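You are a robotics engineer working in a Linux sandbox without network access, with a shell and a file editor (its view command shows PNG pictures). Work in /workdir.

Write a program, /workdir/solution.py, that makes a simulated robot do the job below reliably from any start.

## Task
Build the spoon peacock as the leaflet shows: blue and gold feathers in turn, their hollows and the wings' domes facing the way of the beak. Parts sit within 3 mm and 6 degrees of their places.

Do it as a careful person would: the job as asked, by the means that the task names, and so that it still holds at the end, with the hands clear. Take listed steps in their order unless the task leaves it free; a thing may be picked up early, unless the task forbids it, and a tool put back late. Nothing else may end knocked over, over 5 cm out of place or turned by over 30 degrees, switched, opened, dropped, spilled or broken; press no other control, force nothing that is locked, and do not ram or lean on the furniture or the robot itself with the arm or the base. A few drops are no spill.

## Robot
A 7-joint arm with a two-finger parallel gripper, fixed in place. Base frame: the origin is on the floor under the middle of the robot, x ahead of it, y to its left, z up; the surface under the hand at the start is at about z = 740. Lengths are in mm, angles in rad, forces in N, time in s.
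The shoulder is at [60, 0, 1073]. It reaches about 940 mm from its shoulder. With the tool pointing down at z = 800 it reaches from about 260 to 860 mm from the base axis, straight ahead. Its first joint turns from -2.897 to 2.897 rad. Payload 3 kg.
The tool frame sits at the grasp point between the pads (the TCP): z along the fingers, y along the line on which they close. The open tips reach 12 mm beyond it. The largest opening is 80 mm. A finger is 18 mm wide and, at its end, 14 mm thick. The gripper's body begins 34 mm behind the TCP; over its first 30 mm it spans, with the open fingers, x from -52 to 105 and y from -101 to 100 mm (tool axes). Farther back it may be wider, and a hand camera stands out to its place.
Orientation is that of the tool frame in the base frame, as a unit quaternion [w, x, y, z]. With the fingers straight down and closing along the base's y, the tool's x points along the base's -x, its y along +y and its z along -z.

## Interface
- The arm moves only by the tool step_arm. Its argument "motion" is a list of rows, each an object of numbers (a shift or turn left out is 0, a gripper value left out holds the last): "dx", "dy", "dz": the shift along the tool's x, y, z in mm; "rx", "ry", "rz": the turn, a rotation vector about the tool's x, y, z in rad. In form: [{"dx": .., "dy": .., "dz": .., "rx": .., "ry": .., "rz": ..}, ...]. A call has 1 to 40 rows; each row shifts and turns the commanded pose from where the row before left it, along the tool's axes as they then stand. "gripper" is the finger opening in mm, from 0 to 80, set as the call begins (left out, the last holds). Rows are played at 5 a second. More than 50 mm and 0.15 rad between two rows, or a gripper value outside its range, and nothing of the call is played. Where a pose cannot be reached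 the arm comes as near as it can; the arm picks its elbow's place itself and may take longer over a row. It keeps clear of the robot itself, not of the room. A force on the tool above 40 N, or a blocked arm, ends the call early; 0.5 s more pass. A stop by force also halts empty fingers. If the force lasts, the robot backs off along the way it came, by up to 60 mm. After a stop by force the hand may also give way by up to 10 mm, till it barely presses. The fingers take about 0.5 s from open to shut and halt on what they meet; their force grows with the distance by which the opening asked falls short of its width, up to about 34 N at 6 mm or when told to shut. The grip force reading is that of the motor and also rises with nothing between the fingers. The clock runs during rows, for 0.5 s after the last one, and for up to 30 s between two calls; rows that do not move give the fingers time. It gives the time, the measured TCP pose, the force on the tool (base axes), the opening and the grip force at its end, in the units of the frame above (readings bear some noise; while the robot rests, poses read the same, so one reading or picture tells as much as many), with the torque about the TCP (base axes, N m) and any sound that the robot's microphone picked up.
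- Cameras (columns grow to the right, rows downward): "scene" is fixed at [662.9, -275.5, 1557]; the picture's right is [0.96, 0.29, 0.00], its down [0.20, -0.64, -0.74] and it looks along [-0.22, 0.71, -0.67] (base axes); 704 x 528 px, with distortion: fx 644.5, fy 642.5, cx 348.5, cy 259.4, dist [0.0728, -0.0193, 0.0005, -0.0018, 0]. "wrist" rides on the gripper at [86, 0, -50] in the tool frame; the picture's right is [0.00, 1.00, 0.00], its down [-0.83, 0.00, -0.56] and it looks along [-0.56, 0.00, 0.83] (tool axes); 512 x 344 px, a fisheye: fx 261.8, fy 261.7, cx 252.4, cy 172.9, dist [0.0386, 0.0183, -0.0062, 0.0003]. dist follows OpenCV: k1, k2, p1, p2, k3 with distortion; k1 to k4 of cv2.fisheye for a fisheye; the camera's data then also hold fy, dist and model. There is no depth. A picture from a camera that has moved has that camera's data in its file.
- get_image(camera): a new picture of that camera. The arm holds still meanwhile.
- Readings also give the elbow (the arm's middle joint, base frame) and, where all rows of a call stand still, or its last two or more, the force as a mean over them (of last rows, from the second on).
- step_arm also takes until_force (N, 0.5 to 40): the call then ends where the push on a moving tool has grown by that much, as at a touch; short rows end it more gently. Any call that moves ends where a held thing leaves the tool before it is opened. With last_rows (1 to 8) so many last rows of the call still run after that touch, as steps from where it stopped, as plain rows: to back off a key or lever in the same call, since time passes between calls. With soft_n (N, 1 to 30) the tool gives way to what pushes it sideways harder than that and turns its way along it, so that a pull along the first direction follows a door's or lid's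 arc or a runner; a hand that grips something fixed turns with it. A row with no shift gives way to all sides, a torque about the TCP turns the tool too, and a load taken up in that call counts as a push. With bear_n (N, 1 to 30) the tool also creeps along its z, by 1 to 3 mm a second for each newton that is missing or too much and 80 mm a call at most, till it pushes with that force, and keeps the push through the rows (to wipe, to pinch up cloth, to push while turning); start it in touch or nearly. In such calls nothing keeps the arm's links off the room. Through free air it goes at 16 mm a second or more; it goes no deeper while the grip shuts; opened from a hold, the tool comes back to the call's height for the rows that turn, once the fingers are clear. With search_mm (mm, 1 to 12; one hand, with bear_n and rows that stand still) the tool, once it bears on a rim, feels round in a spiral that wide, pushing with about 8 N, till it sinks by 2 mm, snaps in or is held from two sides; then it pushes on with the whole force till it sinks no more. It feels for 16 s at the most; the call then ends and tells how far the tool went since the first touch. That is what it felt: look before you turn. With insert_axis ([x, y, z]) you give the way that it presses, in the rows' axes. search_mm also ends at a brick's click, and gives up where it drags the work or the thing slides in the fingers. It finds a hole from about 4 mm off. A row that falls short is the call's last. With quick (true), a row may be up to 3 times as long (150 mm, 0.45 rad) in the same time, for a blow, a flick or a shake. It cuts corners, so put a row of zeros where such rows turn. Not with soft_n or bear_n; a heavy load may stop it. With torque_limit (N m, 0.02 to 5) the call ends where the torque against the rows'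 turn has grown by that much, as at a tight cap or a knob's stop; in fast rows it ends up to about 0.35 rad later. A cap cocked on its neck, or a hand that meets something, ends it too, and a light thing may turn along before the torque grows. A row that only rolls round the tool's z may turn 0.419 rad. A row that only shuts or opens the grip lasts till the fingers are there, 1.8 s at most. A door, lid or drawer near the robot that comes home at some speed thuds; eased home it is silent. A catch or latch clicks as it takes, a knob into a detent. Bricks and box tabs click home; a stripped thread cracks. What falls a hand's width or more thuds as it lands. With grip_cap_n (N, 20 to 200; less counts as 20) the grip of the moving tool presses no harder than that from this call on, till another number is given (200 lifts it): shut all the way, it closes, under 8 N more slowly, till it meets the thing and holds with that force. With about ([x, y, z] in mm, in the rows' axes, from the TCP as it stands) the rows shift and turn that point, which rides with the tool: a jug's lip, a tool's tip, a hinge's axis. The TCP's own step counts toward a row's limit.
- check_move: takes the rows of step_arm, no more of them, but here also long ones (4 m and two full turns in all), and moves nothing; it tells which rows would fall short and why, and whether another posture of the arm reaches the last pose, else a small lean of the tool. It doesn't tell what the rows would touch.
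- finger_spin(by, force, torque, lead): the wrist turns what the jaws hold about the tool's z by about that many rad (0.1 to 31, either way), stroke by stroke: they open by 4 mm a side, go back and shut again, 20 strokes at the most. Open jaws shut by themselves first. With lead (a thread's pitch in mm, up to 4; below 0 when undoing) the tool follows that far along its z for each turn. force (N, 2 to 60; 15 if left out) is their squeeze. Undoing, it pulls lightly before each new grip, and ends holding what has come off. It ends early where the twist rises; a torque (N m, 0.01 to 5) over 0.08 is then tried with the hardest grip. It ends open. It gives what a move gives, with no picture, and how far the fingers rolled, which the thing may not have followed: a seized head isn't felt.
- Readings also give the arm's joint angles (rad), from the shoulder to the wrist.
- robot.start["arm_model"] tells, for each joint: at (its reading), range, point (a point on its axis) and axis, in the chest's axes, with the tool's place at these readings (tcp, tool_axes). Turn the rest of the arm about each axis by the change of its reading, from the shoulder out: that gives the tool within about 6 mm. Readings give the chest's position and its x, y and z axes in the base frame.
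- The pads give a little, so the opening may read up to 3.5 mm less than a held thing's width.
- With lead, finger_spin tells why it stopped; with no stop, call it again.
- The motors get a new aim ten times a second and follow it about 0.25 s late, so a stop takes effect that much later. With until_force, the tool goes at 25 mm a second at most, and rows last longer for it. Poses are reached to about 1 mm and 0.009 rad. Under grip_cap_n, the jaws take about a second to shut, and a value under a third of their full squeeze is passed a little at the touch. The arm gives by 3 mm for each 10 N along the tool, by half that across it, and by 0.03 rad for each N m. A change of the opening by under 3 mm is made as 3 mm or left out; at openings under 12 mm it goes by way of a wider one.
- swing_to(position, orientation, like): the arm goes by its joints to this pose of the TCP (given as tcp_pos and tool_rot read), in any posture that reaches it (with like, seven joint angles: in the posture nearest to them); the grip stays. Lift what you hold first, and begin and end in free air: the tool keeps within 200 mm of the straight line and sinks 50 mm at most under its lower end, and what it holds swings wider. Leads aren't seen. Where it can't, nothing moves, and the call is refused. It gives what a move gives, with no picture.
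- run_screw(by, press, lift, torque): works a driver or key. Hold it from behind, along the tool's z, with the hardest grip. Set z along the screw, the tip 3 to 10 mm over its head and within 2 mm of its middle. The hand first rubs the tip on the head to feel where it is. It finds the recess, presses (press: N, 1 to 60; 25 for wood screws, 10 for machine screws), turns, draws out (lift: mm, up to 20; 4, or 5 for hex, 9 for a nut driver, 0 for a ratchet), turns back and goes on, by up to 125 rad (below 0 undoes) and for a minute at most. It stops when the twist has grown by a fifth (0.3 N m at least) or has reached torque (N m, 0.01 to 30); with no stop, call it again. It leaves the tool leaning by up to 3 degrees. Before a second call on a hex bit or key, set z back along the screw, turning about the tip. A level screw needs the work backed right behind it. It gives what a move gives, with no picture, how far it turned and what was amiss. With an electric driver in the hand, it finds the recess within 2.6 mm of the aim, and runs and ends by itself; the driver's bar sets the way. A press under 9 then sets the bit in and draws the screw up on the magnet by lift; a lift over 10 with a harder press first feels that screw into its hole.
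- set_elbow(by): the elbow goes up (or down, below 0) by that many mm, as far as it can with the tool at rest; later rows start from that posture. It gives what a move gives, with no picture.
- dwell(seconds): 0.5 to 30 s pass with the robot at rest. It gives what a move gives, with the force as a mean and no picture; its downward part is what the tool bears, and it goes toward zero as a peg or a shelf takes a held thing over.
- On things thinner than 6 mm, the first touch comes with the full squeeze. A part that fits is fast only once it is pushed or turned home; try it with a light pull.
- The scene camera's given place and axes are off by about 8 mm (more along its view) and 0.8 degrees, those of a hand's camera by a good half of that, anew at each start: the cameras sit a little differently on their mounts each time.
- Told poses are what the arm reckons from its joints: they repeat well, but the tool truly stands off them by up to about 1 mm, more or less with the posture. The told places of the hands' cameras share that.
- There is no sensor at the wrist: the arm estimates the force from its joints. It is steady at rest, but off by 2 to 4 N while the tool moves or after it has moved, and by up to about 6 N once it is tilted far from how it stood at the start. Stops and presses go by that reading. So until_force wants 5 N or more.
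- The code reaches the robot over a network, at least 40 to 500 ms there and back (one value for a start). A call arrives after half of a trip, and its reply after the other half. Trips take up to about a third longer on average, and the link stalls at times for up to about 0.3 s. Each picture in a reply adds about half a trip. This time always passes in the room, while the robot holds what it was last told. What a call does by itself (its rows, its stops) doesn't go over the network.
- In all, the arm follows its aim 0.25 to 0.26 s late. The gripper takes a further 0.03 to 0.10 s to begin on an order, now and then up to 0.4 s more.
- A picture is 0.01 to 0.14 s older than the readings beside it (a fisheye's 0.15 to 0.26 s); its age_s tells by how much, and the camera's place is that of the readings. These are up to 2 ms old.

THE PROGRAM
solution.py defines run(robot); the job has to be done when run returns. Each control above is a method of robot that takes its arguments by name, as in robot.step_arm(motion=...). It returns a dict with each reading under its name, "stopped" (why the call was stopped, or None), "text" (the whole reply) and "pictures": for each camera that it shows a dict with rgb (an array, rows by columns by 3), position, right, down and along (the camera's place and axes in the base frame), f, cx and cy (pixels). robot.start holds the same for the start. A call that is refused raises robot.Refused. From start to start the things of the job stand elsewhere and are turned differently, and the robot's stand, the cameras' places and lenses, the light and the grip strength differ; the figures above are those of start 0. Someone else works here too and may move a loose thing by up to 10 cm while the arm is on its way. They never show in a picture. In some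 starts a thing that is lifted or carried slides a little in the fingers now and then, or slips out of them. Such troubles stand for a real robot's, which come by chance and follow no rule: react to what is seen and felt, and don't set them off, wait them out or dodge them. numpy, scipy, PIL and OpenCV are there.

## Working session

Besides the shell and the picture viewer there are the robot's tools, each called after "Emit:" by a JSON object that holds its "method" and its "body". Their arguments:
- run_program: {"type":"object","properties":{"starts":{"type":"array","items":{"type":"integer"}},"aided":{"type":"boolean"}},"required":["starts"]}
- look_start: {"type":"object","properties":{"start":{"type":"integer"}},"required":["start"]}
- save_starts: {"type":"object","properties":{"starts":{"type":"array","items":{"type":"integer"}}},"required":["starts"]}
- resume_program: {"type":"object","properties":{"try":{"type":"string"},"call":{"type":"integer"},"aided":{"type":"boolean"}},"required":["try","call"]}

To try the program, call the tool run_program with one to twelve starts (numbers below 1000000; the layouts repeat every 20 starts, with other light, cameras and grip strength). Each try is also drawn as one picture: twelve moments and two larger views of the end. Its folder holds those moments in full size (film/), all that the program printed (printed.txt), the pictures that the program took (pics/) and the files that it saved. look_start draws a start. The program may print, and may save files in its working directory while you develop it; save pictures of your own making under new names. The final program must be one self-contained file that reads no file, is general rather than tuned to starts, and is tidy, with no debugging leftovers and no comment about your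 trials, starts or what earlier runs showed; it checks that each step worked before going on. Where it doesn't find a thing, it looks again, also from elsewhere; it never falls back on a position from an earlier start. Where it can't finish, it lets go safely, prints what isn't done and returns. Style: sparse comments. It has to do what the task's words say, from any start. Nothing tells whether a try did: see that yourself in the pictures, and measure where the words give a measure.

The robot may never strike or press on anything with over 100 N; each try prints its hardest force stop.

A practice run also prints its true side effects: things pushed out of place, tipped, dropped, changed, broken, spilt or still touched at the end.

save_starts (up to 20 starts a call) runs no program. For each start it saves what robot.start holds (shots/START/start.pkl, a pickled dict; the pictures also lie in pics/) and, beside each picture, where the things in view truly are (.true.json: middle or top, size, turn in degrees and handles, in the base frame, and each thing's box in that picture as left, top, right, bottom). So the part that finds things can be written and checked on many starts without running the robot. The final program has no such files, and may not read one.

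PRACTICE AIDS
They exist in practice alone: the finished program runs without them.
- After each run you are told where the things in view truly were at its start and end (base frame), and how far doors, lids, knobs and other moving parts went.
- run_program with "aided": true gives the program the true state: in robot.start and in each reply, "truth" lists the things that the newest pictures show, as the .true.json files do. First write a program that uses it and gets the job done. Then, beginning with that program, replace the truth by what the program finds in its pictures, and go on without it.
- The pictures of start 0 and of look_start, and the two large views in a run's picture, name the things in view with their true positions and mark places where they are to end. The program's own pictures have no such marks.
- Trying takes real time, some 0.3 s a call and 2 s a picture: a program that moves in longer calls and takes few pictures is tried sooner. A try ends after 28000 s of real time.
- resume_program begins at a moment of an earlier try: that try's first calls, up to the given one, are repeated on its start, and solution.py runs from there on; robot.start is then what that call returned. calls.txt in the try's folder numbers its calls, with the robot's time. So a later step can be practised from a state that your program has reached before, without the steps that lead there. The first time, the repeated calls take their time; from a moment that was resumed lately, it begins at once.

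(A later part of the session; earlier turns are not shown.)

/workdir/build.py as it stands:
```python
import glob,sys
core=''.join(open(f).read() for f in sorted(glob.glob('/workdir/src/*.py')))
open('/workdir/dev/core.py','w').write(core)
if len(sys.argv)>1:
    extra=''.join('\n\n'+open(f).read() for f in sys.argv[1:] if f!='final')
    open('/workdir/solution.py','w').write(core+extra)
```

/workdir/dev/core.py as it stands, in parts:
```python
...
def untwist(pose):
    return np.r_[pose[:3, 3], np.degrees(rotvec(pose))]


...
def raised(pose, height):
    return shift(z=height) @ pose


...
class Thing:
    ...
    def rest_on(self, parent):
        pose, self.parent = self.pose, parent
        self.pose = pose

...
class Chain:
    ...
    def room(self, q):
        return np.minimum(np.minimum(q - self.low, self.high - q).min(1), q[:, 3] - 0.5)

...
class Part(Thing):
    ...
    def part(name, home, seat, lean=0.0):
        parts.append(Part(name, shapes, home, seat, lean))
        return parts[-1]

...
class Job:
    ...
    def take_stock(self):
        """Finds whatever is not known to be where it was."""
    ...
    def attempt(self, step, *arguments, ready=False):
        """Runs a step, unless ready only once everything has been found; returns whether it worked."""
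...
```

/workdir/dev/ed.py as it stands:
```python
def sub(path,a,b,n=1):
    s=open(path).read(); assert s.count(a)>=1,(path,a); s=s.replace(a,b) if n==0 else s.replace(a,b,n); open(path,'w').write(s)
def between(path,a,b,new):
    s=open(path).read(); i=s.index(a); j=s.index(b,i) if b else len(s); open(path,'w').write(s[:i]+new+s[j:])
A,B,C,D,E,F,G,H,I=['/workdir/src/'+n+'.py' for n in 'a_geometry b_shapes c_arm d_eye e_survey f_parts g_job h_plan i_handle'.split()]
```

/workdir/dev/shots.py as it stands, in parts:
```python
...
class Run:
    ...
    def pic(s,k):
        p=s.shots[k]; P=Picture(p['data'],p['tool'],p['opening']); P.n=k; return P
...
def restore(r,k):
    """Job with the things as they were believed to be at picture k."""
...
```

Emit:
{"method": "run_program", "body": {"starts": [41,42,43,46,47,49,52,53,54,55,56,57], "aided": true}}

```text
start 41: the program ran to its end; ended at 66 s after 37 calls; force stops 0; side effects: none; picture: runs/027_start41/film.png
truly, at the start (base frame, mm): peacock plinth middle [571.0, -95.0, 780.0], turned 28.0 degrees; tail fan middle [598.0, -374.0, 803.0], turned -88.0 degrees; blue feather middle [498.0, 217.0, 812.0], turned -60.0 degrees; gold feather middle [441.0, 155.0, 812.0], turned -60.0 degrees; blue feather middle [523.0, 174.0, 812.0], turned -60.0 degrees; gold feather middle [466.0, 112.0, 812.0], turned -60.0 degrees; blue feather middle [548.0, 131.0, 812.0], turned -60.0 degrees; gold feather middle [492.0, 69.0, 812.0], turned -60.0 degrees; blue feather middle [573.0, 87.0, 812.0], turned -60.0 degrees; leg tube middle [533.0, -351.0, 777.0], turned -88.0 degrees; leg tube middle [534.0, -401.0, 777.0], turned -88.0 degrees; peacock body middle [575.0, -264.0, 795.0],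 turned -88.0 degrees; wing middle [449.0, -258.0, 785.0], turned -88.0 degrees; wing middle [451.0, -313.0, 785.0], turned -88.0 degrees; peacock neck middle [361.0, -124.0, 747.0], turned 123.0 degrees; crest middle [457.0, -363.0, 769.0], turned -88.0 degrees
truly, at the end (base frame, mm): peacock plinth middle [571.0, -95.0, 780.0], turned 28.0 degrees; tail fan middle [598.0, -374.0, 803.0], turned -88.0 degrees; blue feather middle [498.0, 217.0, 812.0], turned -60.0 degrees; gold feather middle [441.0, 155.0, 812.0], turned -60.0 degrees; blue feather middle [523.0, 174.0, 812.0], turned -60.0 degrees; gold feather middle [466.0, 112.0, 812.0], turned -60.0 degrees; blue feather middle [548.0, 131.0, 812.0], turned -60.0 degrees; gold feather middle [492.0, 69.0, 812.0], turned -60.0 degrees; blue feather middle [573.0, 87.0, 812.0], turned -60.0 degrees; leg tube middle [533.0, -351.0, 777.0], turned -88.0 degrees; leg tube middle [534.0, -401.0, 777.0], turned -88.0 degrees; peacock body middle [575.0, -264.0, 795.0], turned -88.0 degrees; wing middle [451.0, -313.0, 785.0], turned -88.0 degrees; peacock neck middle [361.0, -124.0, 747.0], turned 123.0 degrees; crest middle [457.0, -363.0, 769.0], turned -88.0 degrees; parts block middle [527.0, -331.0, 765.0], turned -88.0 degrees
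Trace v in x]); r=f(*x,**k)
                                                    ~^^^^^^^^
  File "solution.py", line 1320, in find
    part.searched += [spot] * (results[-1][0] < 0.45)
                     ~~~~~~~^~~~~~~~~~~~~~~~~~~~~~~~~
TypeError: can't multiply sequence by non-int of type 'numpy.bool'

seated 0 real 93 pictures 18

start 42: the program ran to its end; ended at 81 s after 37 calls; force stops 0; side effects: none; picture: runs/027_start42/film.png
truly, at the start (base frame, mm): peacock plinth middle [586.0, 64.0, 780.0], turned -98.0 degrees; tail fan middle [568.0, -289.0, 803.0], turned -104.0 degrees; blue feather middle [661.0, 331.0, 812.0], turned -105.0 degrees; gold feather middle [577.0, 327.0, 812.0], turned -105.0 degrees; blue feather middle [648.0, 283.0, 812.0], turned -105.0 degrees; gold feather middle [564.0, 279.0, 812.0], turned -105.0 degrees; blue feather middle [636.0, 235.0, 812.0], turned -105.0 degrees; gold feather middle [552.0, 231.0, 812.0], turned -105.0 degrees; blue feather middle [623.0, 186.0, 812.0], turned -105.0 degrees; leg tube middle [511.0, -248.0, 777.0], turned -104.0 degrees; leg tube middle [499.0, -297.0, 777.0], turned -104.0 degrees; peacock body middle [576.0, -177.0, 795.0], turned -104.0 degrees; wing middle [457.0, -136.0, 785.0], turned -104.0 degrees; wing middle [443.0, -190.0, 785.0], turned -104.0 degrees; peacock neck middle [353.0, 14.0, 747.0], turned -83.0 degrees; crest middle [435.0, -239.0, 769.0], turned -104.0 degrees
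truly, at the end (base frame, mm): peacock plinth middle [586.0, 64.0, 780.0], turned -98.0 degrees; tail fan middle [568.0, -289.0, 803.0], turned -104.0 degrees; blue feather middle [661.0, 331.0, 812.0], turned -105.0 degrees; gold feather middle [577.0, 327.0, 812.0], turned -105.0 degrees; blue feather middle [648.0, 283.0, 812.0], turned -105.0 degrees; gold feather middle [564.0, 279.0, 812.0], turned -105.0 degrees; blue feather middle [636.0, 235.0, 812.0], turned -105.0 degrees; gold feather middle [552.0, 231.0, 812.0], turned -105.0 degrees; blue feather middle [623.0, 186.0, 812.0], turned -105.0 degrees; leg tube middle [511.0, -248.0, 777.0], turned -104.0 degrees; leg tube middle [499.0, -297.0, 777.0], turned -104.0 degrees; peacock body middle [576.0, -177.0, 795.0], turned -104.0 degrees; wing middle [457.0, -136.0, 785.0], turned -104.0 degrees; wing middle [443.0, -190.0, 785.0], turned -104.0 degrees; peacock neck middle [353.0, 14.0, 747.0], turned -83.0 degrees; crest middle [435.0, -239.0, 769.0], turned -104.0 degrees
Trace v in x]); r=f(*x,**k)
                                                    ~^^^^^^^^
  File "solution.py", line 1320, in find
    part.searched += [spot] * (results[-1][0] < 0.45)
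                     ~~~~~~~^~~~~~~~~~~~~~~~~~~~~~~~~
TypeError: can't multiply sequence by non-int of type 'numpy.bool'

seated 0 real 99 pictures 18

start 43: the program ran to its end; ended at 74 s after 37 calls; force stops 0; side effects: none; picture: runs/027_start43/film.png
truly, at the start (base frame, mm): peacock plinth middle [539.0, 323.0, 780.0], turned 156.0 degrees; tail fan middle [776.0, 90.0, 803.0], turned -48.0 degrees; blue feather middle [416.0, 631.0, 812.0], turned -72.0 degrees; gold feather middle [348.0, 582.0, 812.0], turned -72.0 degrees; blue feather middle [431.0, 583.0, 812.0], turned -72.0 degrees; gold feather middle [363.0, 535.0, 812.0], turned -72.0 degrees; blue feather middle [447.0, 535.0, 812.0], turned -72.0 degrees; gold feather middle [378.0, 487.0, 812.0], turned -72.0 degrees; blue feather middle [462.0, 488.0, 812.0], turned -72.0 degrees; leg tube middle [711.0, 64.0, 777.0], turned -48.0 degrees; leg tube middle [744.0, 27.0, 777.0], turned -48.0 degrees; peacock body middle [687.0, 158.0, 795.0], turned -48.0 degrees; wing middle [587.0, 81.0, 785.0], turned -48.0 degrees; wing middle [624.0, 40.0, 785.0], turned -48.0 degrees; peacock neck middle [699.0, 308.0, 747.0], turned 174.0 degrees; crest middle [662.0, 6.0, 769.0], turned -48.0 degrees
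truly, at the end (base frame, mm): peacock plinth middle [539.0, 323.0, 780.0], turned 156.0 degrees; tail fan middle [776.0, 90.0, 803.0], turned -48.0 degrees; blue feather middle [416.0, 631.0, 812.0], turned -72.0 degrees; gold feather middle [348.0, 582.0, 812.0], turned -72.0 degrees; blue feather middle [431.0, 583.0, 812.0], turned -72.0 degrees; gold feather middle [363.0, 535.0, 812.0], turned -72.0 degrees; blue feather middle [447.0, 535.0, 812.0], turned -72.0 degrees; gold feather middle [378.0, 487.0, 812.0], turned -72.0 degrees; blue feather middle [462.0, 488.0, 812.0], turned -72.0 degrees; leg tube middle [711.0, 64.0, 777.0], turned -48.0 degrees; leg tube middle [744.0, 27.0, 777.0], turned -48.0 degrees; peacock body middle [687.0, 158.0, 795.0], turned -48.0 degrees; wing middle [587.0, 81.0, 785.0], turned -48.0 degrees; wing middle [624.0, 40.0, 785.0], turned -48.0 degrees; peacock neck middle [699.0, 308.0, 747.0], turned 174.0 degrees; crest middle [662.0, 6.0, 769.0], turned -48.0 degrees
Trace v in x]); r=f(*x,**k)
                                                    ~^^^^^^^^
  File "solution.py", line 1320, in find
    part.searched += [spot] * (results[-1][0] < 0.45)
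                     ~~~~~~~^~~~~~~~~~~~~~~~~~~~~~~~~
TypeError: can't multiply sequence by non-int of type 'numpy.bool'

seated 0 real 97 pictures 18

start 46: the program ran to its end; ended at 86 s after 37 calls; force stops 0; side effects: none; picture: runs/027_start46/film.png
truly, at the start (base frame, mm): peacock plinth middle [507.0, 480.0, 780.0], turned 86.0 degrees; tail fan middle [728.0, 308.0, 803.0], turned -22.0 degrees; blue feather middle [195.0, 538.0, 812.0], turned -39.0 degrees; gold feather middle [164.0, 460.0, 812.0], turned -39.0 degrees; blue feather middle [234.0, 506.0, 812.0], turned -39.0 degrees; gold feather middle [203.0, 428.0, 812.0], turned -39.0 degrees; blue feather middle [273.0, 475.0, 812.0], turned -39.0 degrees; gold feather middle [242.0, 397.0, 812.0], turned -39.0 degrees; blue feather middle [312.0, 443.0, 812.0], turned -39.0 degrees; leg tube middle [680.0, 257.0, 777.0], turned -22.0 degrees; leg tube middle [727.0, 239.0, 777.0], turned -22.0 degrees; peacock body middle [618.0, 330.0, 795.0], turned -22.0 degrees; wing middle [562.0, 218.0, 785.0], turned -22.0 degrees; wing middle [614.0, 197.0, 785.0], turned -22.0 degrees; peacock neck middle [388.0, 144.0, 747.0], turned 47.0 degrees; crest middle [662.0, 183.0, 769.0], turned -22.0 degrees
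truly, at the end (base frame, mm): peacock plinth middle [507.0, 480.0, 780.0], turned 86.0 degrees; tail fan middle [728.0, 308.0, 803.0], turned -22.0 degrees; blue feather middle [195.0, 538.0, 812.0], turned -39.0 degrees; gold feather middle [164.0, 460.0, 812.0], turned -39.0 degrees; blue feather middle [234.0, 506.0, 812.0], turned -39.0 degrees; gold feather middle [203.0, 428.0, 812.0], turned -39.0 degrees; blue feather middle [273.0, 475.0, 812.0], turned -39.0 degrees; gold feather middle [242.0, 397.0, 812.0], turned -39.0 degrees; blue feather middle [312.0, 443.0, 812.0], turned -39.0 degrees; leg tube middle [680.0, 257.0, 777.0], turned -22.0 degrees; leg tube middle [727.0, 239.0, 777.0], turned -22.0 degrees; peacock body middle [618.0, 330.0, 795.0], turned -22.0 degrees; wing middle [562.0, 218.0, 785.0], turned -22.0 degrees; wing middle [614.0, 197.0, 785.0], turned -22.0 degrees; peacock neck middle [388.0, 144.0, 747.0], turned 47.0 degrees; crest middle [662.0, 183.0, 769.0], turned -22.0 degrees
Trace v in x]); r=f(*x,**k)
                                                    ~^^^^^^^^
  File "solution.py", line 1320, in find
    part.searched += [spot] * (results[-1][0] < 0.45)
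                     ~~~~~~~^~~~~~~~~~~~~~~~~~~~~~~~~
TypeError: can't multiply sequence by non-int of type 'numpy.bool'

seated 0 real 102 pictures 18

start 47: the program ran to its end; ended at 74 s after 37 calls; force stops 0; side effects: none; picture: runs/027_start47/film.png
truly, at the start (base frame, mm): peacock plinth middle [604.0, 356.0, 780.0], turned -69.0 degrees; tail fan middle [885.0, 270.0, 803.0], turned -28.0 degrees; blue feather middle [380.0, 667.0, 812.0], turned -36.0 degrees; gold feather middle [353.0, 588.0, 812.0], turned -36.0 degrees; blue feather middle [420.0, 638.0, 812.0], turned -36.0 degrees; gold feather middle [394.0, 559.0, 812.0], turned -36.0 degrees; blue feather middle [461.0, 609.0, 812.0], turned -36.0 degrees; gold feather middle [434.0, 529.0, 812.0], turned -36.0 degrees; blue feather middle [501.0, 580.0, 812.0], turned -36.0 degrees; leg tube middle [833.0, 225.0, 777.0], turned -28.0 degrees; leg tube middle [877.0, 201.0, 777.0], turned -28.0 degrees; peacock body middle [779.0, 304.0, 795.0], turned -28.0 degrees; wing middle [711.0, 198.0, 785.0], turned -28.0 degrees; wing middle [760.0, 172.0, 785.0], turned -28.0 degrees; peacock neck middle [594.0, 186.0, 747.0], turned -129.0 degrees; crest middle [806.0, 153.0, 769.0], turned -28.0 degrees
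truly, at the end (base frame, mm): peacock plinth middle [604.0, 356.0, 780.0], turned -69.0 degrees; tail fan middle [885.0, 270.0, 803.0], turned -28.0 degrees; blue feather middle [380.0, 667.0, 812.0], turned -36.0 degrees; gold feather middle [353.0, 588.0, 812.0], turned -36.0 degrees; blue feather middle [420.0, 638.0, 812.0], turned -36.0 degrees; gold feather middle [394.0, 559.0, 812.0], turned -36.0 degrees; blue feather middle [461.0, 609.0, 812.0], turned -36.0 degrees; gold feather middle [434.0, 529.0, 812.0], turned -36.0 degrees; blue feather middle [501.0, 580.0, 812.0], turned -36.0 degrees; leg tube middle [833.0, 225.0, 777.0], turned -28.0 degrees; leg tube middle [877.0, 201.0, 777.0], turned -28.0 degrees; peacock body middle [779.0, 304.0, 795.0], turned -28.0 degrees; wing middle [711.0, 198.0, 785.0], turned -28.0 degrees; wing middle [760.0, 172.0, 785.0], turned -28.0 degrees; peacock neck middle [594.0, 186.0, 747.0], turned -129.0 degrees; crest middle [806.0, 153.0, 769.0], turned -28.0 degrees
Trace v in x]); r=f(*x,**k)
                                                    ~^^^^^^^^
  File "solution.py", line 1320, in find
    part.searched += [spot] * (results[-1][0] < 0.45)
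                     ~~~~~~~^~~~~~~~~~~~~~~~~~~~~~~~~
TypeError: can't multiply sequence by non-int of type 'numpy.bool'

seated 0 real 98 pictures 18

start 49: the program ran to its end; ended at 77 s after 37 calls; force stops 0; side effects: none; picture: runs/027_start49/film.png
truly, at the start (base frame, mm): peacock plinth middle [625.0, 107.0, 780.0], turned -109.0 degrees; tail fan middle [562.0, -430.0, 803.0], turned -98.0 degrees; blue feather middle [402.0, 163.0, 812.0], turned -53.0 degrees; gold feather middle [353.0, 95.0, 812.0], turned -53.0 degrees; blue feather middle [432.0, 123.0, 812.0], turned -53.0 degrees; gold feather middle [383.0, 55.0, 812.0], turned -53.0 degrees; blue feather middle [462.0, 83.0, 812.0], turned -53.0 degrees; gold feather middle [413.0, 15.0, 812.0], turned -53.0 degrees; blue feather middle [492.0, 43.0, 812.0], turned -53.0 degrees; leg tube middle [501.0, -396.0, 777.0], turned -98.0 degrees; leg tube middle [494.0, -446.0, 777.0], turned -98.0 degrees; peacock body middle [557.0, -318.0, 795.0], turned -98.0 degrees; wing middle [434.0, -291.0, 785.0], turned -98.0 degrees; wing middle [426.0, -346.0, 785.0], turned -98.0 degrees; peacock neck middle [339.0, -436.0, 747.0], turned -145.0 degrees; crest middle [424.0, -396.0, 769.0], turned -98.0 degrees
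truly, at the end (base frame, mm): peacock plinth middle [625.0, 107.0, 780.0], turned -109.0 degrees; tail fan middle [562.0, -430.0, 803.0], turned -98.0 degrees; blue feather middle [402.0, 163.0, 812.0], turned -53.0 degrees; blue feather middle [492.0, 43.0, 812.0], turned -53.0 degrees; leg tube middle [501.0, -396.0, 777.0], turned -98.0 degrees; leg tube middle [494.0, -446.0, 777.0], turned -98.0 degrees; peacock body middle [557.0, -318.0, 795.0], turned -98.0 degrees; wing middle [434.0, -291.0, 785.0], turned -98.0 degrees; wing middle [426.0, -346.0, 785.0], turned -98.0 degrees; peacock neck middle [339.0, -436.0, 747.0], turned -145.0 degrees; crest middle [424.0, -396.0, 769.0], turned -98.0 degrees; parts block middle [498.0, -376.0, 765.0], turned -98.0 degrees
Trace v in x]); r=f(*x,**k)
                                                    ~^^^^^^^^
  File "solution.py", line 1320, in find
    part.searched += [spot] * (results[-1][0] < 0.45)
                     ~~~~~~~^~~~~~~~~~~~~~~~~~~~~~~~~
TypeError: can't multiply sequence by non-int of type 'numpy.bool'

seated 0 real 101 pictures 18

start 52: the program ran to its end; ended at 73 s after 37 calls; force stops 0; side effects: none; picture: runs/027_start52/film.png
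truly, at the start (base frame, mm): peacock plinth middle [415.0, -124.0, 780.0], turned -59.0 degrees; tail fan middle [528.0, -427.0, 803.0], turned -80.0 degrees; blue feather middle [596.0, 206.0, 812.0], turned -96.0 degrees; gold feather middle [514.0, 189.0, 812.0], turned -96.0 degrees; blue feather middle [591.0, 156.0, 812.0], turned -96.0 degrees; gold feather middle [509.0, 140.0, 812.0], turned -96.0 degrees; blue feather middle [586.0, 106.0, 812.0], turned -96.0 degrees; gold feather middle [504.0, 90.0, 812.0], turned -96.0 degrees; blue feather middle [580.0, 56.0, 812.0], turned -96.0 degrees; leg tube middle [459.0, -413.0, 777.0], turned -80.0 degrees; leg tube middle [468.0, -463.0, 777.0], turned -80.0 degrees; peacock body middle [489.0, -322.0, 795.0], turned -80.0 degrees; wing middle [364.0, -334.0, 785.0], turned -80.0 degrees; wing middle [373.0, -388.0, 785.0], turned -80.0 degrees; peacock neck middle [547.0, -187.0, 747.0], turned 44.0 degrees; crest middle [387.0, -437.0, 769.0], turned -80.0 degrees
truly, at the end (base frame, mm): peacock plinth middle [355.0, -165.0, 780.0], turned -59.0 degrees; tail fan middle [528.0, -427.0, 803.0], turned -80.0 degrees; gold feather middle [509.0, 140.0, 812.0], turned -96.0 degrees; gold feather middle [504.0, 90.0, 812.0], turned -96.0 degrees; blue feather middle [580.0, 56.0, 812.0], turned -96.0 degrees; leg tube middle [459.0, -413.0, 777.0], turned -80.0 degrees; leg tube middle [468.0, -463.0, 777.0], turned -80.0 degrees; peacock body middle [489.0, -322.0, 795.0], turned -80.0 degrees; wing middle [364.0, -334.0, 785.0], turned -80.0 degrees; wing middle [373.0, -388.0, 785.0], turned -80.0 degrees; peacock neck middle [547.0, -187.0, 747.0], turned 44.0 degrees; crest middle [387.0,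 -437.0, 769.0], turned -80.0 degrees; leaflet middle [774.0, -266.0, 873.0], turned -73.0 degrees; parts block middle [451.0, -395.0, 765.0], turned -80.0 degrees; feather block middle [543.0, 136.0, 750.0], turned -96.0 degrees
Trace v in x]); r=f(*x,**k)
                                                    ~^^^^^^^^
  File "solution.py", line 1320, in find
    part.searched += [spot] * (results[-1][0] < 0.45)
                     ~~~~~~~^~~~~~~~~~~~~~~~~~~~~~~~~
TypeError: can't multiply sequence by non-int of type 'numpy.bool'

seated 0 real 92 pictures 18

start 53: the program ran to its end; ended at 75 s after 37 calls; force stops 0; side effects: none; picture: runs/027_start53/film.png
truly, at the start (base frame, mm): peacock plinth middle [417.0, 340.0, 780.0], turned -91.0 degrees; tail fan middle [731.0, 221.0, 803.0], turned -49.0 degrees; blue feather middle [342.0, 688.0, 812.0], turned -61.0 degrees; gold feather middle [285.0, 627.0, 812.0], turned -61.0 degrees; blue feather middle [367.0, 644.0, 812.0], turned -61.0 degrees; gold feather middle [309.0, 583.0, 812.0], turned -61.0 degrees; blue feather middle [391.0, 601.0, 812.0], turned -61.0 degrees; gold feather middle [334.0, 540.0, 812.0], turned -61.0 degrees; blue feather middle [416.0, 557.0, 812.0], turned -61.0 degrees; leg tube middle [666.0, 196.0, 777.0], turned -49.0 degrees; leg tube middle [699.0, 159.0, 777.0], turned -49.0 degrees; peacock body middle [643.0, 290.0, 795.0], turned -49.0 degrees; wing middle [543.0, 214.0, 785.0], turned -49.0 degrees; wing middle [579.0, 173.0, 785.0], turned -49.0 degrees; peacock neck middle [482.0, 79.0, 747.0], turned 5.0 degrees; crest middle [616.0, 139.0, 769.0], turned -49.0 degrees
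truly, at the end (base frame, mm): peacock plinth middle [417.0, 340.0, 780.0], turned -91.0 degrees; tail fan middle [731.0, 221.0, 803.0], turned -49.0 degrees; blue feather middle [342.0, 688.0, 812.0], turned -61.0 degrees; gold feather middle [285.0, 627.0, 812.0], turned -61.0 degrees; blue feather middle [367.0, 644.0, 812.0], turned -61.0 degrees; gold feather middle [309.0, 583.0, 812.0], turned -61.0 degrees; blue feather middle [391.0, 601.0, 812.0], turned -61.0 degrees; gold feather middle [334.0, 540.0, 812.0], turned -61.0 degrees; blue feather middle [416.0, 557.0, 812.0], turned -61.0 degrees; leg tube middle [666.0, 196.0, 777.0], turned -49.0 degrees; leg tube middle [699.0, 159.0, 777.0], turned -49.0 degrees; peacock body middle [643.0, 290.0, 795.0], turned -49.0 degrees; wing middle [543.0, 214.0, 785.0], turned -49.0 degrees; wing middle [579.0, 173.0, 785.0], turned -49.0 degrees; peacock neck middle [482.0, 79.0, 747.0], turned 5.0 degrees; crest middle [616.0, 139.0, 769.0], turned -49.0 degrees
Trace v in x]); r=f(*x,**k)
                                                    ~^^^^^^^^
  File "solution.py", line 1320, in find
    part.searched += [spot] * (results[-1][0] < 0.45)
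                     ~~~~~~~^~~~~~~~~~~~~~~~~~~~~~~~~
TypeError: can't multiply sequence by non-int of type 'numpy.bool'

seated 0 real 102 pictures 18

start 54: the program ran to its end; ended at 69 s after 37 calls; force stops 0; side effects: none; picture: runs/027_start54/film.png
truly, at the start (base frame, mm): peacock plinth middle [407.0, 440.0, 780.0], turned 133.0 degrees; tail fan middle [730.0, 368.0, 803.0], turned -39.0 degrees; blue feather middle [231.0, 716.0, 812.0], turned -36.0 degrees; gold feather middle [205.0, 637.0, 812.0], turned -36.0 degrees; blue feather middle [272.0, 687.0, 812.0], turned -36.0 degrees; gold feather middle [245.0, 608.0, 812.0], turned -36.0 degrees; blue feather middle [312.0, 658.0, 812.0], turned -36.0 degrees; gold feather middle [285.0, 578.0, 812.0], turned -36.0 degrees; blue feather middle [353.0, 628.0, 812.0], turned -36.0 degrees; leg tube middle [670.0, 333.0, 777.0], turned -39.0 degrees; leg tube middle [709.0, 302.0, 777.0], turned -39.0 degrees; peacock body middle [632.0, 422.0, 795.0], turned -39.0 degrees; wing middle [546.0, 330.0, 785.0], turned -39.0 degrees; wing middle [589.0, 296.0, 785.0], turned -39.0 degrees; peacock neck middle [614.0, 134.0, 747.0], turned 110.0 degrees; crest middle [630.0, 268.0, 769.0], turned -39.0 degrees
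truly, at the end (base frame, mm): peacock plinth middle [407.0, 440.0, 780.0], turned 133.0 degrees; tail fan middle [730.0, 368.0, 803.0], turned -39.0 degrees; blue feather middle [231.0, 716.0, 812.0], turned -36.0 degrees; gold feather middle [205.0, 637.0, 812.0], turned -36.0 degrees; blue feather middle [272.0, 687.0, 812.0], turned -36.0 degrees; gold feather middle [245.0, 608.0, 812.0], turned -36.0 degrees; blue feather middle [312.0, 658.0, 812.0], turned -36.0 degrees; gold feather middle [285.0, 578.0, 812.0], turned -36.0 degrees; blue feather middle [353.0, 628.0, 812.0], turned -36.0 degrees; leg tube middle [670.0, 333.0, 777.0], turned -39.0 degrees; leg tube middle [709.0, 302.0, 777.0], turned -39.0 degrees; peacock body middle [632.0, 422.0, 795.0], turned -39.0 degrees; wing middle [546.0, 330.0, 785.0], turned -39.0 degrees; wing middle [589.0, 296.0, 785.0], turned -39.0 degrees; peacock neck middle [614.0, 134.0, 747.0], turned 110.0 degrees; crest middle [630.0, 268.0, 769.0], turned -39.0 degrees
Trace v in x]); r=f(*x,**k)
                                                    ~^^^^^^^^
  File "solution.py", line 1320, in find
    part.searched += [spot] * (results[-1][0] < 0.45)
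                     ~~~~~~~^~~~~~~~~~~~~~~~~~~~~~~~~
TypeError: can't multiply sequence by non-int of type 'numpy.bool'

seated 0 real 98 pictures 18

start 55: the program ran to its end; ended at 77 s after 37 calls; force stops 0; side effects: none; picture: runs/027_start55/film.png
truly, at the start (base frame, mm): peacock plinth middle [507.0, 300.0, 780.0], turned -90.0 degrees; tail fan middle [845.0, 178.0, 803.0], turned -39.0 degrees; blue feather middle [340.0, 553.0, 812.0], turned -75.0 degrees; gold feather middle [269.0, 509.0, 812.0], turned -75.0 degrees; blue feather middle [353.0, 505.0, 812.0], turned -75.0 degrees; gold feather middle [282.0, 461.0, 812.0], turned -75.0 degrees; blue feather middle [365.0, 457.0, 812.0], turned -75.0 degrees; gold feather middle [294.0, 412.0, 812.0], turned -75.0 degrees; blue feather middle [378.0, 408.0, 812.0], turned -75.0 degrees; leg tube middle [785.0, 143.0, 777.0], turned -39.0 degrees; leg tube middle [824.0, 111.0, 777.0], turned -39.0 degrees; peacock body middle [747.0, 231.0, 795.0], turned -39.0 degrees; wing middle [661.0, 140.0, 785.0], turned -39.0 degrees; wing middle [703.0, 106.0, 785.0], turned -39.0 degrees; peacock neck middle [591.0, 306.0, 747.0], turned 6.0 degrees; crest middle [745.0, 78.0, 769.0], turned -39.0 degrees
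truly, at the end (base frame, mm): peacock plinth middle [507.0, 300.0, 780.0], turned -90.0 degrees; tail fan middle [845.0, 178.0, 803.0], turned -39.0 degrees; blue feather middle [340.0, 553.0, 812.0], turned -75.0 degrees; gold feather middle [269.0, 509.0, 812.0], turned -75.0 degrees; blue feather middle [353.0, 505.0, 812.0], turned -75.0 degrees; gold feather middle [282.0, 461.0, 812.0], turned -75.0 degrees; blue feather middle [365.0, 457.0, 812.0], turned -75.0 degrees; gold feather middle [294.0, 412.0, 812.0], turned -75.0 degrees; blue feather middle [378.0, 408.0, 812.0], turned -75.0 degrees; leg tube middle [785.0, 143.0, 777.0], turned -39.0 degrees; leg tube middle [824.0, 111.0, 777.0], turned -39.0 degrees; peacock body middle [747.0, 231.0, 795.0], turned -39.0 degrees; wing middle [661.0, 140.0, 785.0], turned -39.0 degrees; wing middle [703.0, 106.0, 785.0], turned -39.0 degrees; peacock neck middle [591.0, 306.0, 747.0], turned 6.0 degrees; crest middle [745.0, 78.0, 769.0], turned -39.0 degrees
Trace v in x]); r=f(*x,**k)
                                                    ~^^^^^^^^
  File "solution.py", line 1320, in find
    part.searched += [spot] * (results[-1][0] < 0.45)
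                     ~~~~~~~^~~~~~~~~~~~~~~~~~~~~~~~~
TypeError: can't multiply sequence by non-int of type 'numpy.bool'

seated 0 real 99 pictures 18

start 56: the program ran to its end; ended at 75 s after 37 calls; force stops 0; side effects: none; picture: runs/027_start56/film.png
truly, at the start (base frame, mm): peacock plinth middle [582.0, 441.0, 780.0], turned -163.0 degrees; tail fan middle [831.0, 283.0, 803.0], turned -39.0 degrees; blue feather middle [348.0, 727.0, 812.0], turned -23.0 degrees; gold feather middle [339.0, 644.0, 812.0], turned -23.0 degrees; blue feather middle [394.0, 707.0, 812.0], turned -23.0 degrees; gold feather middle [385.0, 624.0, 812.0], turned -23.0 degrees; blue feather middle [440.0, 687.0, 812.0], turned -23.0 degrees; gold feather middle [431.0, 604.0, 812.0], turned -23.0 degrees; blue feather middle [486.0, 668.0, 812.0], turned -23.0 degrees; leg tube middle [771.0, 248.0, 777.0], turned -39.0 degrees; leg tube middle [810.0, 216.0, 777.0], turned -39.0 degrees; peacock body middle [733.0, 336.0, 795.0], turned -39.0 degrees; wing middle [646.0, 245.0, 785.0], turned -39.0 degrees; wing middle [689.0, 210.0, 785.0], turned -39.0 degrees; peacock neck middle [556.0, 226.0, 747.0], turned 40.0 degrees; crest middle [731.0, 182.0, 769.0], turned -39.0 degrees
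truly, at the end (base frame, mm): peacock plinth middle [582.0, 441.0, 780.0], turned -163.0 degrees; tail fan middle [831.0, 283.0, 803.0], turned -39.0 degrees; blue feather middle [348.0, 727.0, 812.0], turned -23.0 degrees; gold feather middle [339.0, 644.0, 812.0], turned -23.0 degrees; blue feather middle [394.0, 707.0, 812.0], turned -23.0 degrees; gold feather middle [385.0, 624.0, 812.0], turned -23.0 degrees; blue feather middle [440.0, 687.0, 812.0], turned -23.0 degrees; gold feather middle [431.0, 604.0, 812.0], turned -23.0 degrees; blue feather middle [486.0, 668.0, 812.0], turned -23.0 degrees; leg tube middle [771.0, 248.0, 777.0], turned -39.0 degrees; leg tube middle [810.0, 216.0, 777.0], turned -39.0 degrees; peacock body middle [733.0, 336.0, 795.0], turned -39.0 degrees; wing middle [646.0, 245.0, 785.0], turned -39.0 degrees; wing middle [689.0, 210.0, 785.0], turned -39.0 degrees; peacock neck middle [556.0, 226.0, 747.0], turned 40.0 degrees; crest middle [731.0, 182.0, 769.0], turned -39.0 degrees
Trace v in x]); r=f(*x,**k)
                                                    ~^^^^^^^^
  File "solution.py", line 1320, in find
    part.searched += [spot] * (results[-1][0] < 0.45)
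                     ~~~~~~~^~~~~~~~~~~~~~~~~~~~~~~~~
TypeError: can't multiply sequence by non-int of type 'numpy.bool'

seated 0 real 98 pictures 18

start 57: the program ran to its end; ended at 65 s after 37 calls; force stops 0; side effects: none; picture: runs/027_start57/film.png
truly, at the start (base frame, mm): peacock plinth middle [578.0, 380.0, 780.0], turned 128.0 degrees; tail fan middle [789.0, 152.0, 803.0], turned -53.0 degrees; blue feather middle [330.0, 596.0, 812.0], turned -54.0 degrees; gold feather middle [280.0, 528.0, 812.0], turned -54.0 degrees; blue feather middle [359.0, 556.0, 812.0], turned -54.0 degrees; gold feather middle [310.0, 488.0, 812.0], turned -54.0 degrees; blue feather middle [389.0, 515.0, 812.0], turned -54.0 degrees; gold feather middle [339.0, 448.0, 812.0], turned -54.0 degrees; blue feather middle [419.0, 475.0, 812.0], turned -54.0 degrees; leg tube middle [722.0, 132.0, 777.0], turned -53.0 degrees; leg tube middle [753.0, 93.0, 777.0], turned -53.0 degrees; peacock body middle [706.0, 227.0, 795.0], turned -53.0 degrees; wing middle [601.0, 159.0, 785.0], turned -53.0 degrees; wing middle [634.0, 115.0, 785.0], turned -53.0 degrees; peacock neck middle [785.0, 331.0, 747.0], turned -70.0 degrees; crest middle [668.0, 78.0, 769.0], turned -53.0 degrees
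truly, at the end (base frame, mm): peacock plinth middle [578.0, 380.0, 780.0], turned 128.0 degrees; tail fan middle [789.0, 152.0, 803.0], turned -53.0 degrees; blue feather middle [330.0, 596.0, 812.0], turned -54.0 degrees; gold feather middle [280.0, 528.0, 812.0], turned -54.0 degrees; blue feather middle [359.0, 556.0, 812.0], turned -54.0 degrees; gold feather middle [310.0, 488.0, 812.0], turned -54.0 degrees; blue feather middle [389.0, 515.0, 812.0], turned -54.0 degrees; gold feather middle [339.0, 448.0, 812.0], turned -54.0 degrees; blue feather middle [419.0, 475.0, 812.0], turned -54.0 degrees; leg tube middle [722.0, 132.0, 777.0], turned -53.0 degrees; leg tube middle [753.0, 93.0, 777.0], turned -53.0 degrees; peacock body middle [706.0, 227.0, 795.0], turned -53.0 degrees; wing middle [601.0, 159.0, 785.0], turned -53.0 degrees; wing middle [634.0, 115.0, 785.0], turned -53.0 degrees; peacock neck middle [785.0, 331.0, 747.0], turned -70.0 degrees; crest middle [668.0, 78.0, 769.0], turned -53.0 degrees
Trace v in x]); r=f(*x,**k)
                                                    ~^^^^^^^^
  File "solution.py", line 1320, in find
    part.searched += [spot] * (results[-1][0] < 0.45)
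                     ~~~~~~~^~~~~~~~~~~~~~~~~~~~~~~~~
TypeError: can't multiply sequence by non-int of type 'numpy.bool'

seated 0 real 83 pictures 18
```

```bash
cd /workdir && PYTHONPATH=dev python - <<'E'
from ed import *
sub(G,"            part.searched += [spot] * (results[-1][0] < 0.45)\n","            if results[-1][0] < 0.45:\n                part.searched.append(spot)\n")
E
python build.py; cat > dev/smoke2.py <<'E'
"""Runs the real finding code on recorded pictures."""
from shots import *
r=Run('027_start43'); j=restore(r,len(r.shots)-1); P=[r.pic(k) for k in range(len(r.shots))]
j.look_at=lambda *x:P[-3:]; j.stale=True; j.survey=lambda:P[:7]
j.take_stock(); print('found',untwist(j.neck.pose))
j.room.things.remove(j.neck); j.take_stock(); print('again',untwist(j.neck.pose))
f=j.parts[3]; j.room.things.remove(f); f.rest_on(None); f.pose=raised(j.neck.pose,200); f.place=None; j.study=lambda p:0
for k in range(2): print(j.attempt(j.take_stock),j.losses,len(f.searched))
E
cd dev && time python smoke2.py; cat /tmp/sd_a.txt /tmp/sd_b.txt | cut -c1-150 | grep -v "ok "; cat /tmp/sd_?.txt | wc -l
```

```text
found [731.37 348.06 743.93  83.75  60.03 -95.08]
again [731.35 348.08 743.96  83.76  60.02 -95.03]
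the gold feather was not found
False 1 1
the gold feather was not found
False 2 1
0 fa BAD [140  96  16] RAKE
1 fa BAD [85 46 25] RAKE
3
real	0m36.783s
user	0m29.246s
sys	0m0.333s
```

```bash
cd /workdir; python build.py dev/dbg.py dev/run2.py && rm -rf /tmp/src_028; cp -r src /tmp/src_028; grep -n "\] \* (" src/*.py
```

```text
src/c_arm.py:171:        away = np.linalg.norm((poses[:, None] - self.ends)[:, :, :2] * (100, 100, 100, 1), axis=(2, 3))
src/c_arm.py:179:        inward = np.clip(560 - np.hypot(*last[:2, 3]), -40, 40) * unit(last[:3, 3] * (1, 1, 0))
src/d_eye.py:41:        return points[..., :2] * scale[..., None] * (lens["f"], lens["fy"]) + (lens["cx"], lens["cy"])
src/d_eye.py:49:        tangents = normals[:, ::-1] * (1, -1)
src/d_eye.py:77:        self.normals = unit(along[keep, ::-1] * (1, -1))
src/g_job.py:24:        ahead = camera["position"] + camera["along"] * (TABLE - camera["position"][2]) / camera["along"][2]
src/h_plan.py:148:                self.plinth.pose = shift(*apply(rz(angle), margin * unit((part.pose - start)[:3, 3] * (1, 1, 0)))) @ start
src/i_handle.py:124:        for step in steps[1:] * (pose is not None):
src/i_handle.py:179:            arm.go(shift(*place.pose[:3, 2] * (goal - height)) @ arm.aim, step=1.2 if entering else 3,
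src/i_handle.py:318:            elif part and not held and np.linalg.norm((self.plinth.pose - self.site)[:2] * (100, 100, 0, 1)) > 30:
```

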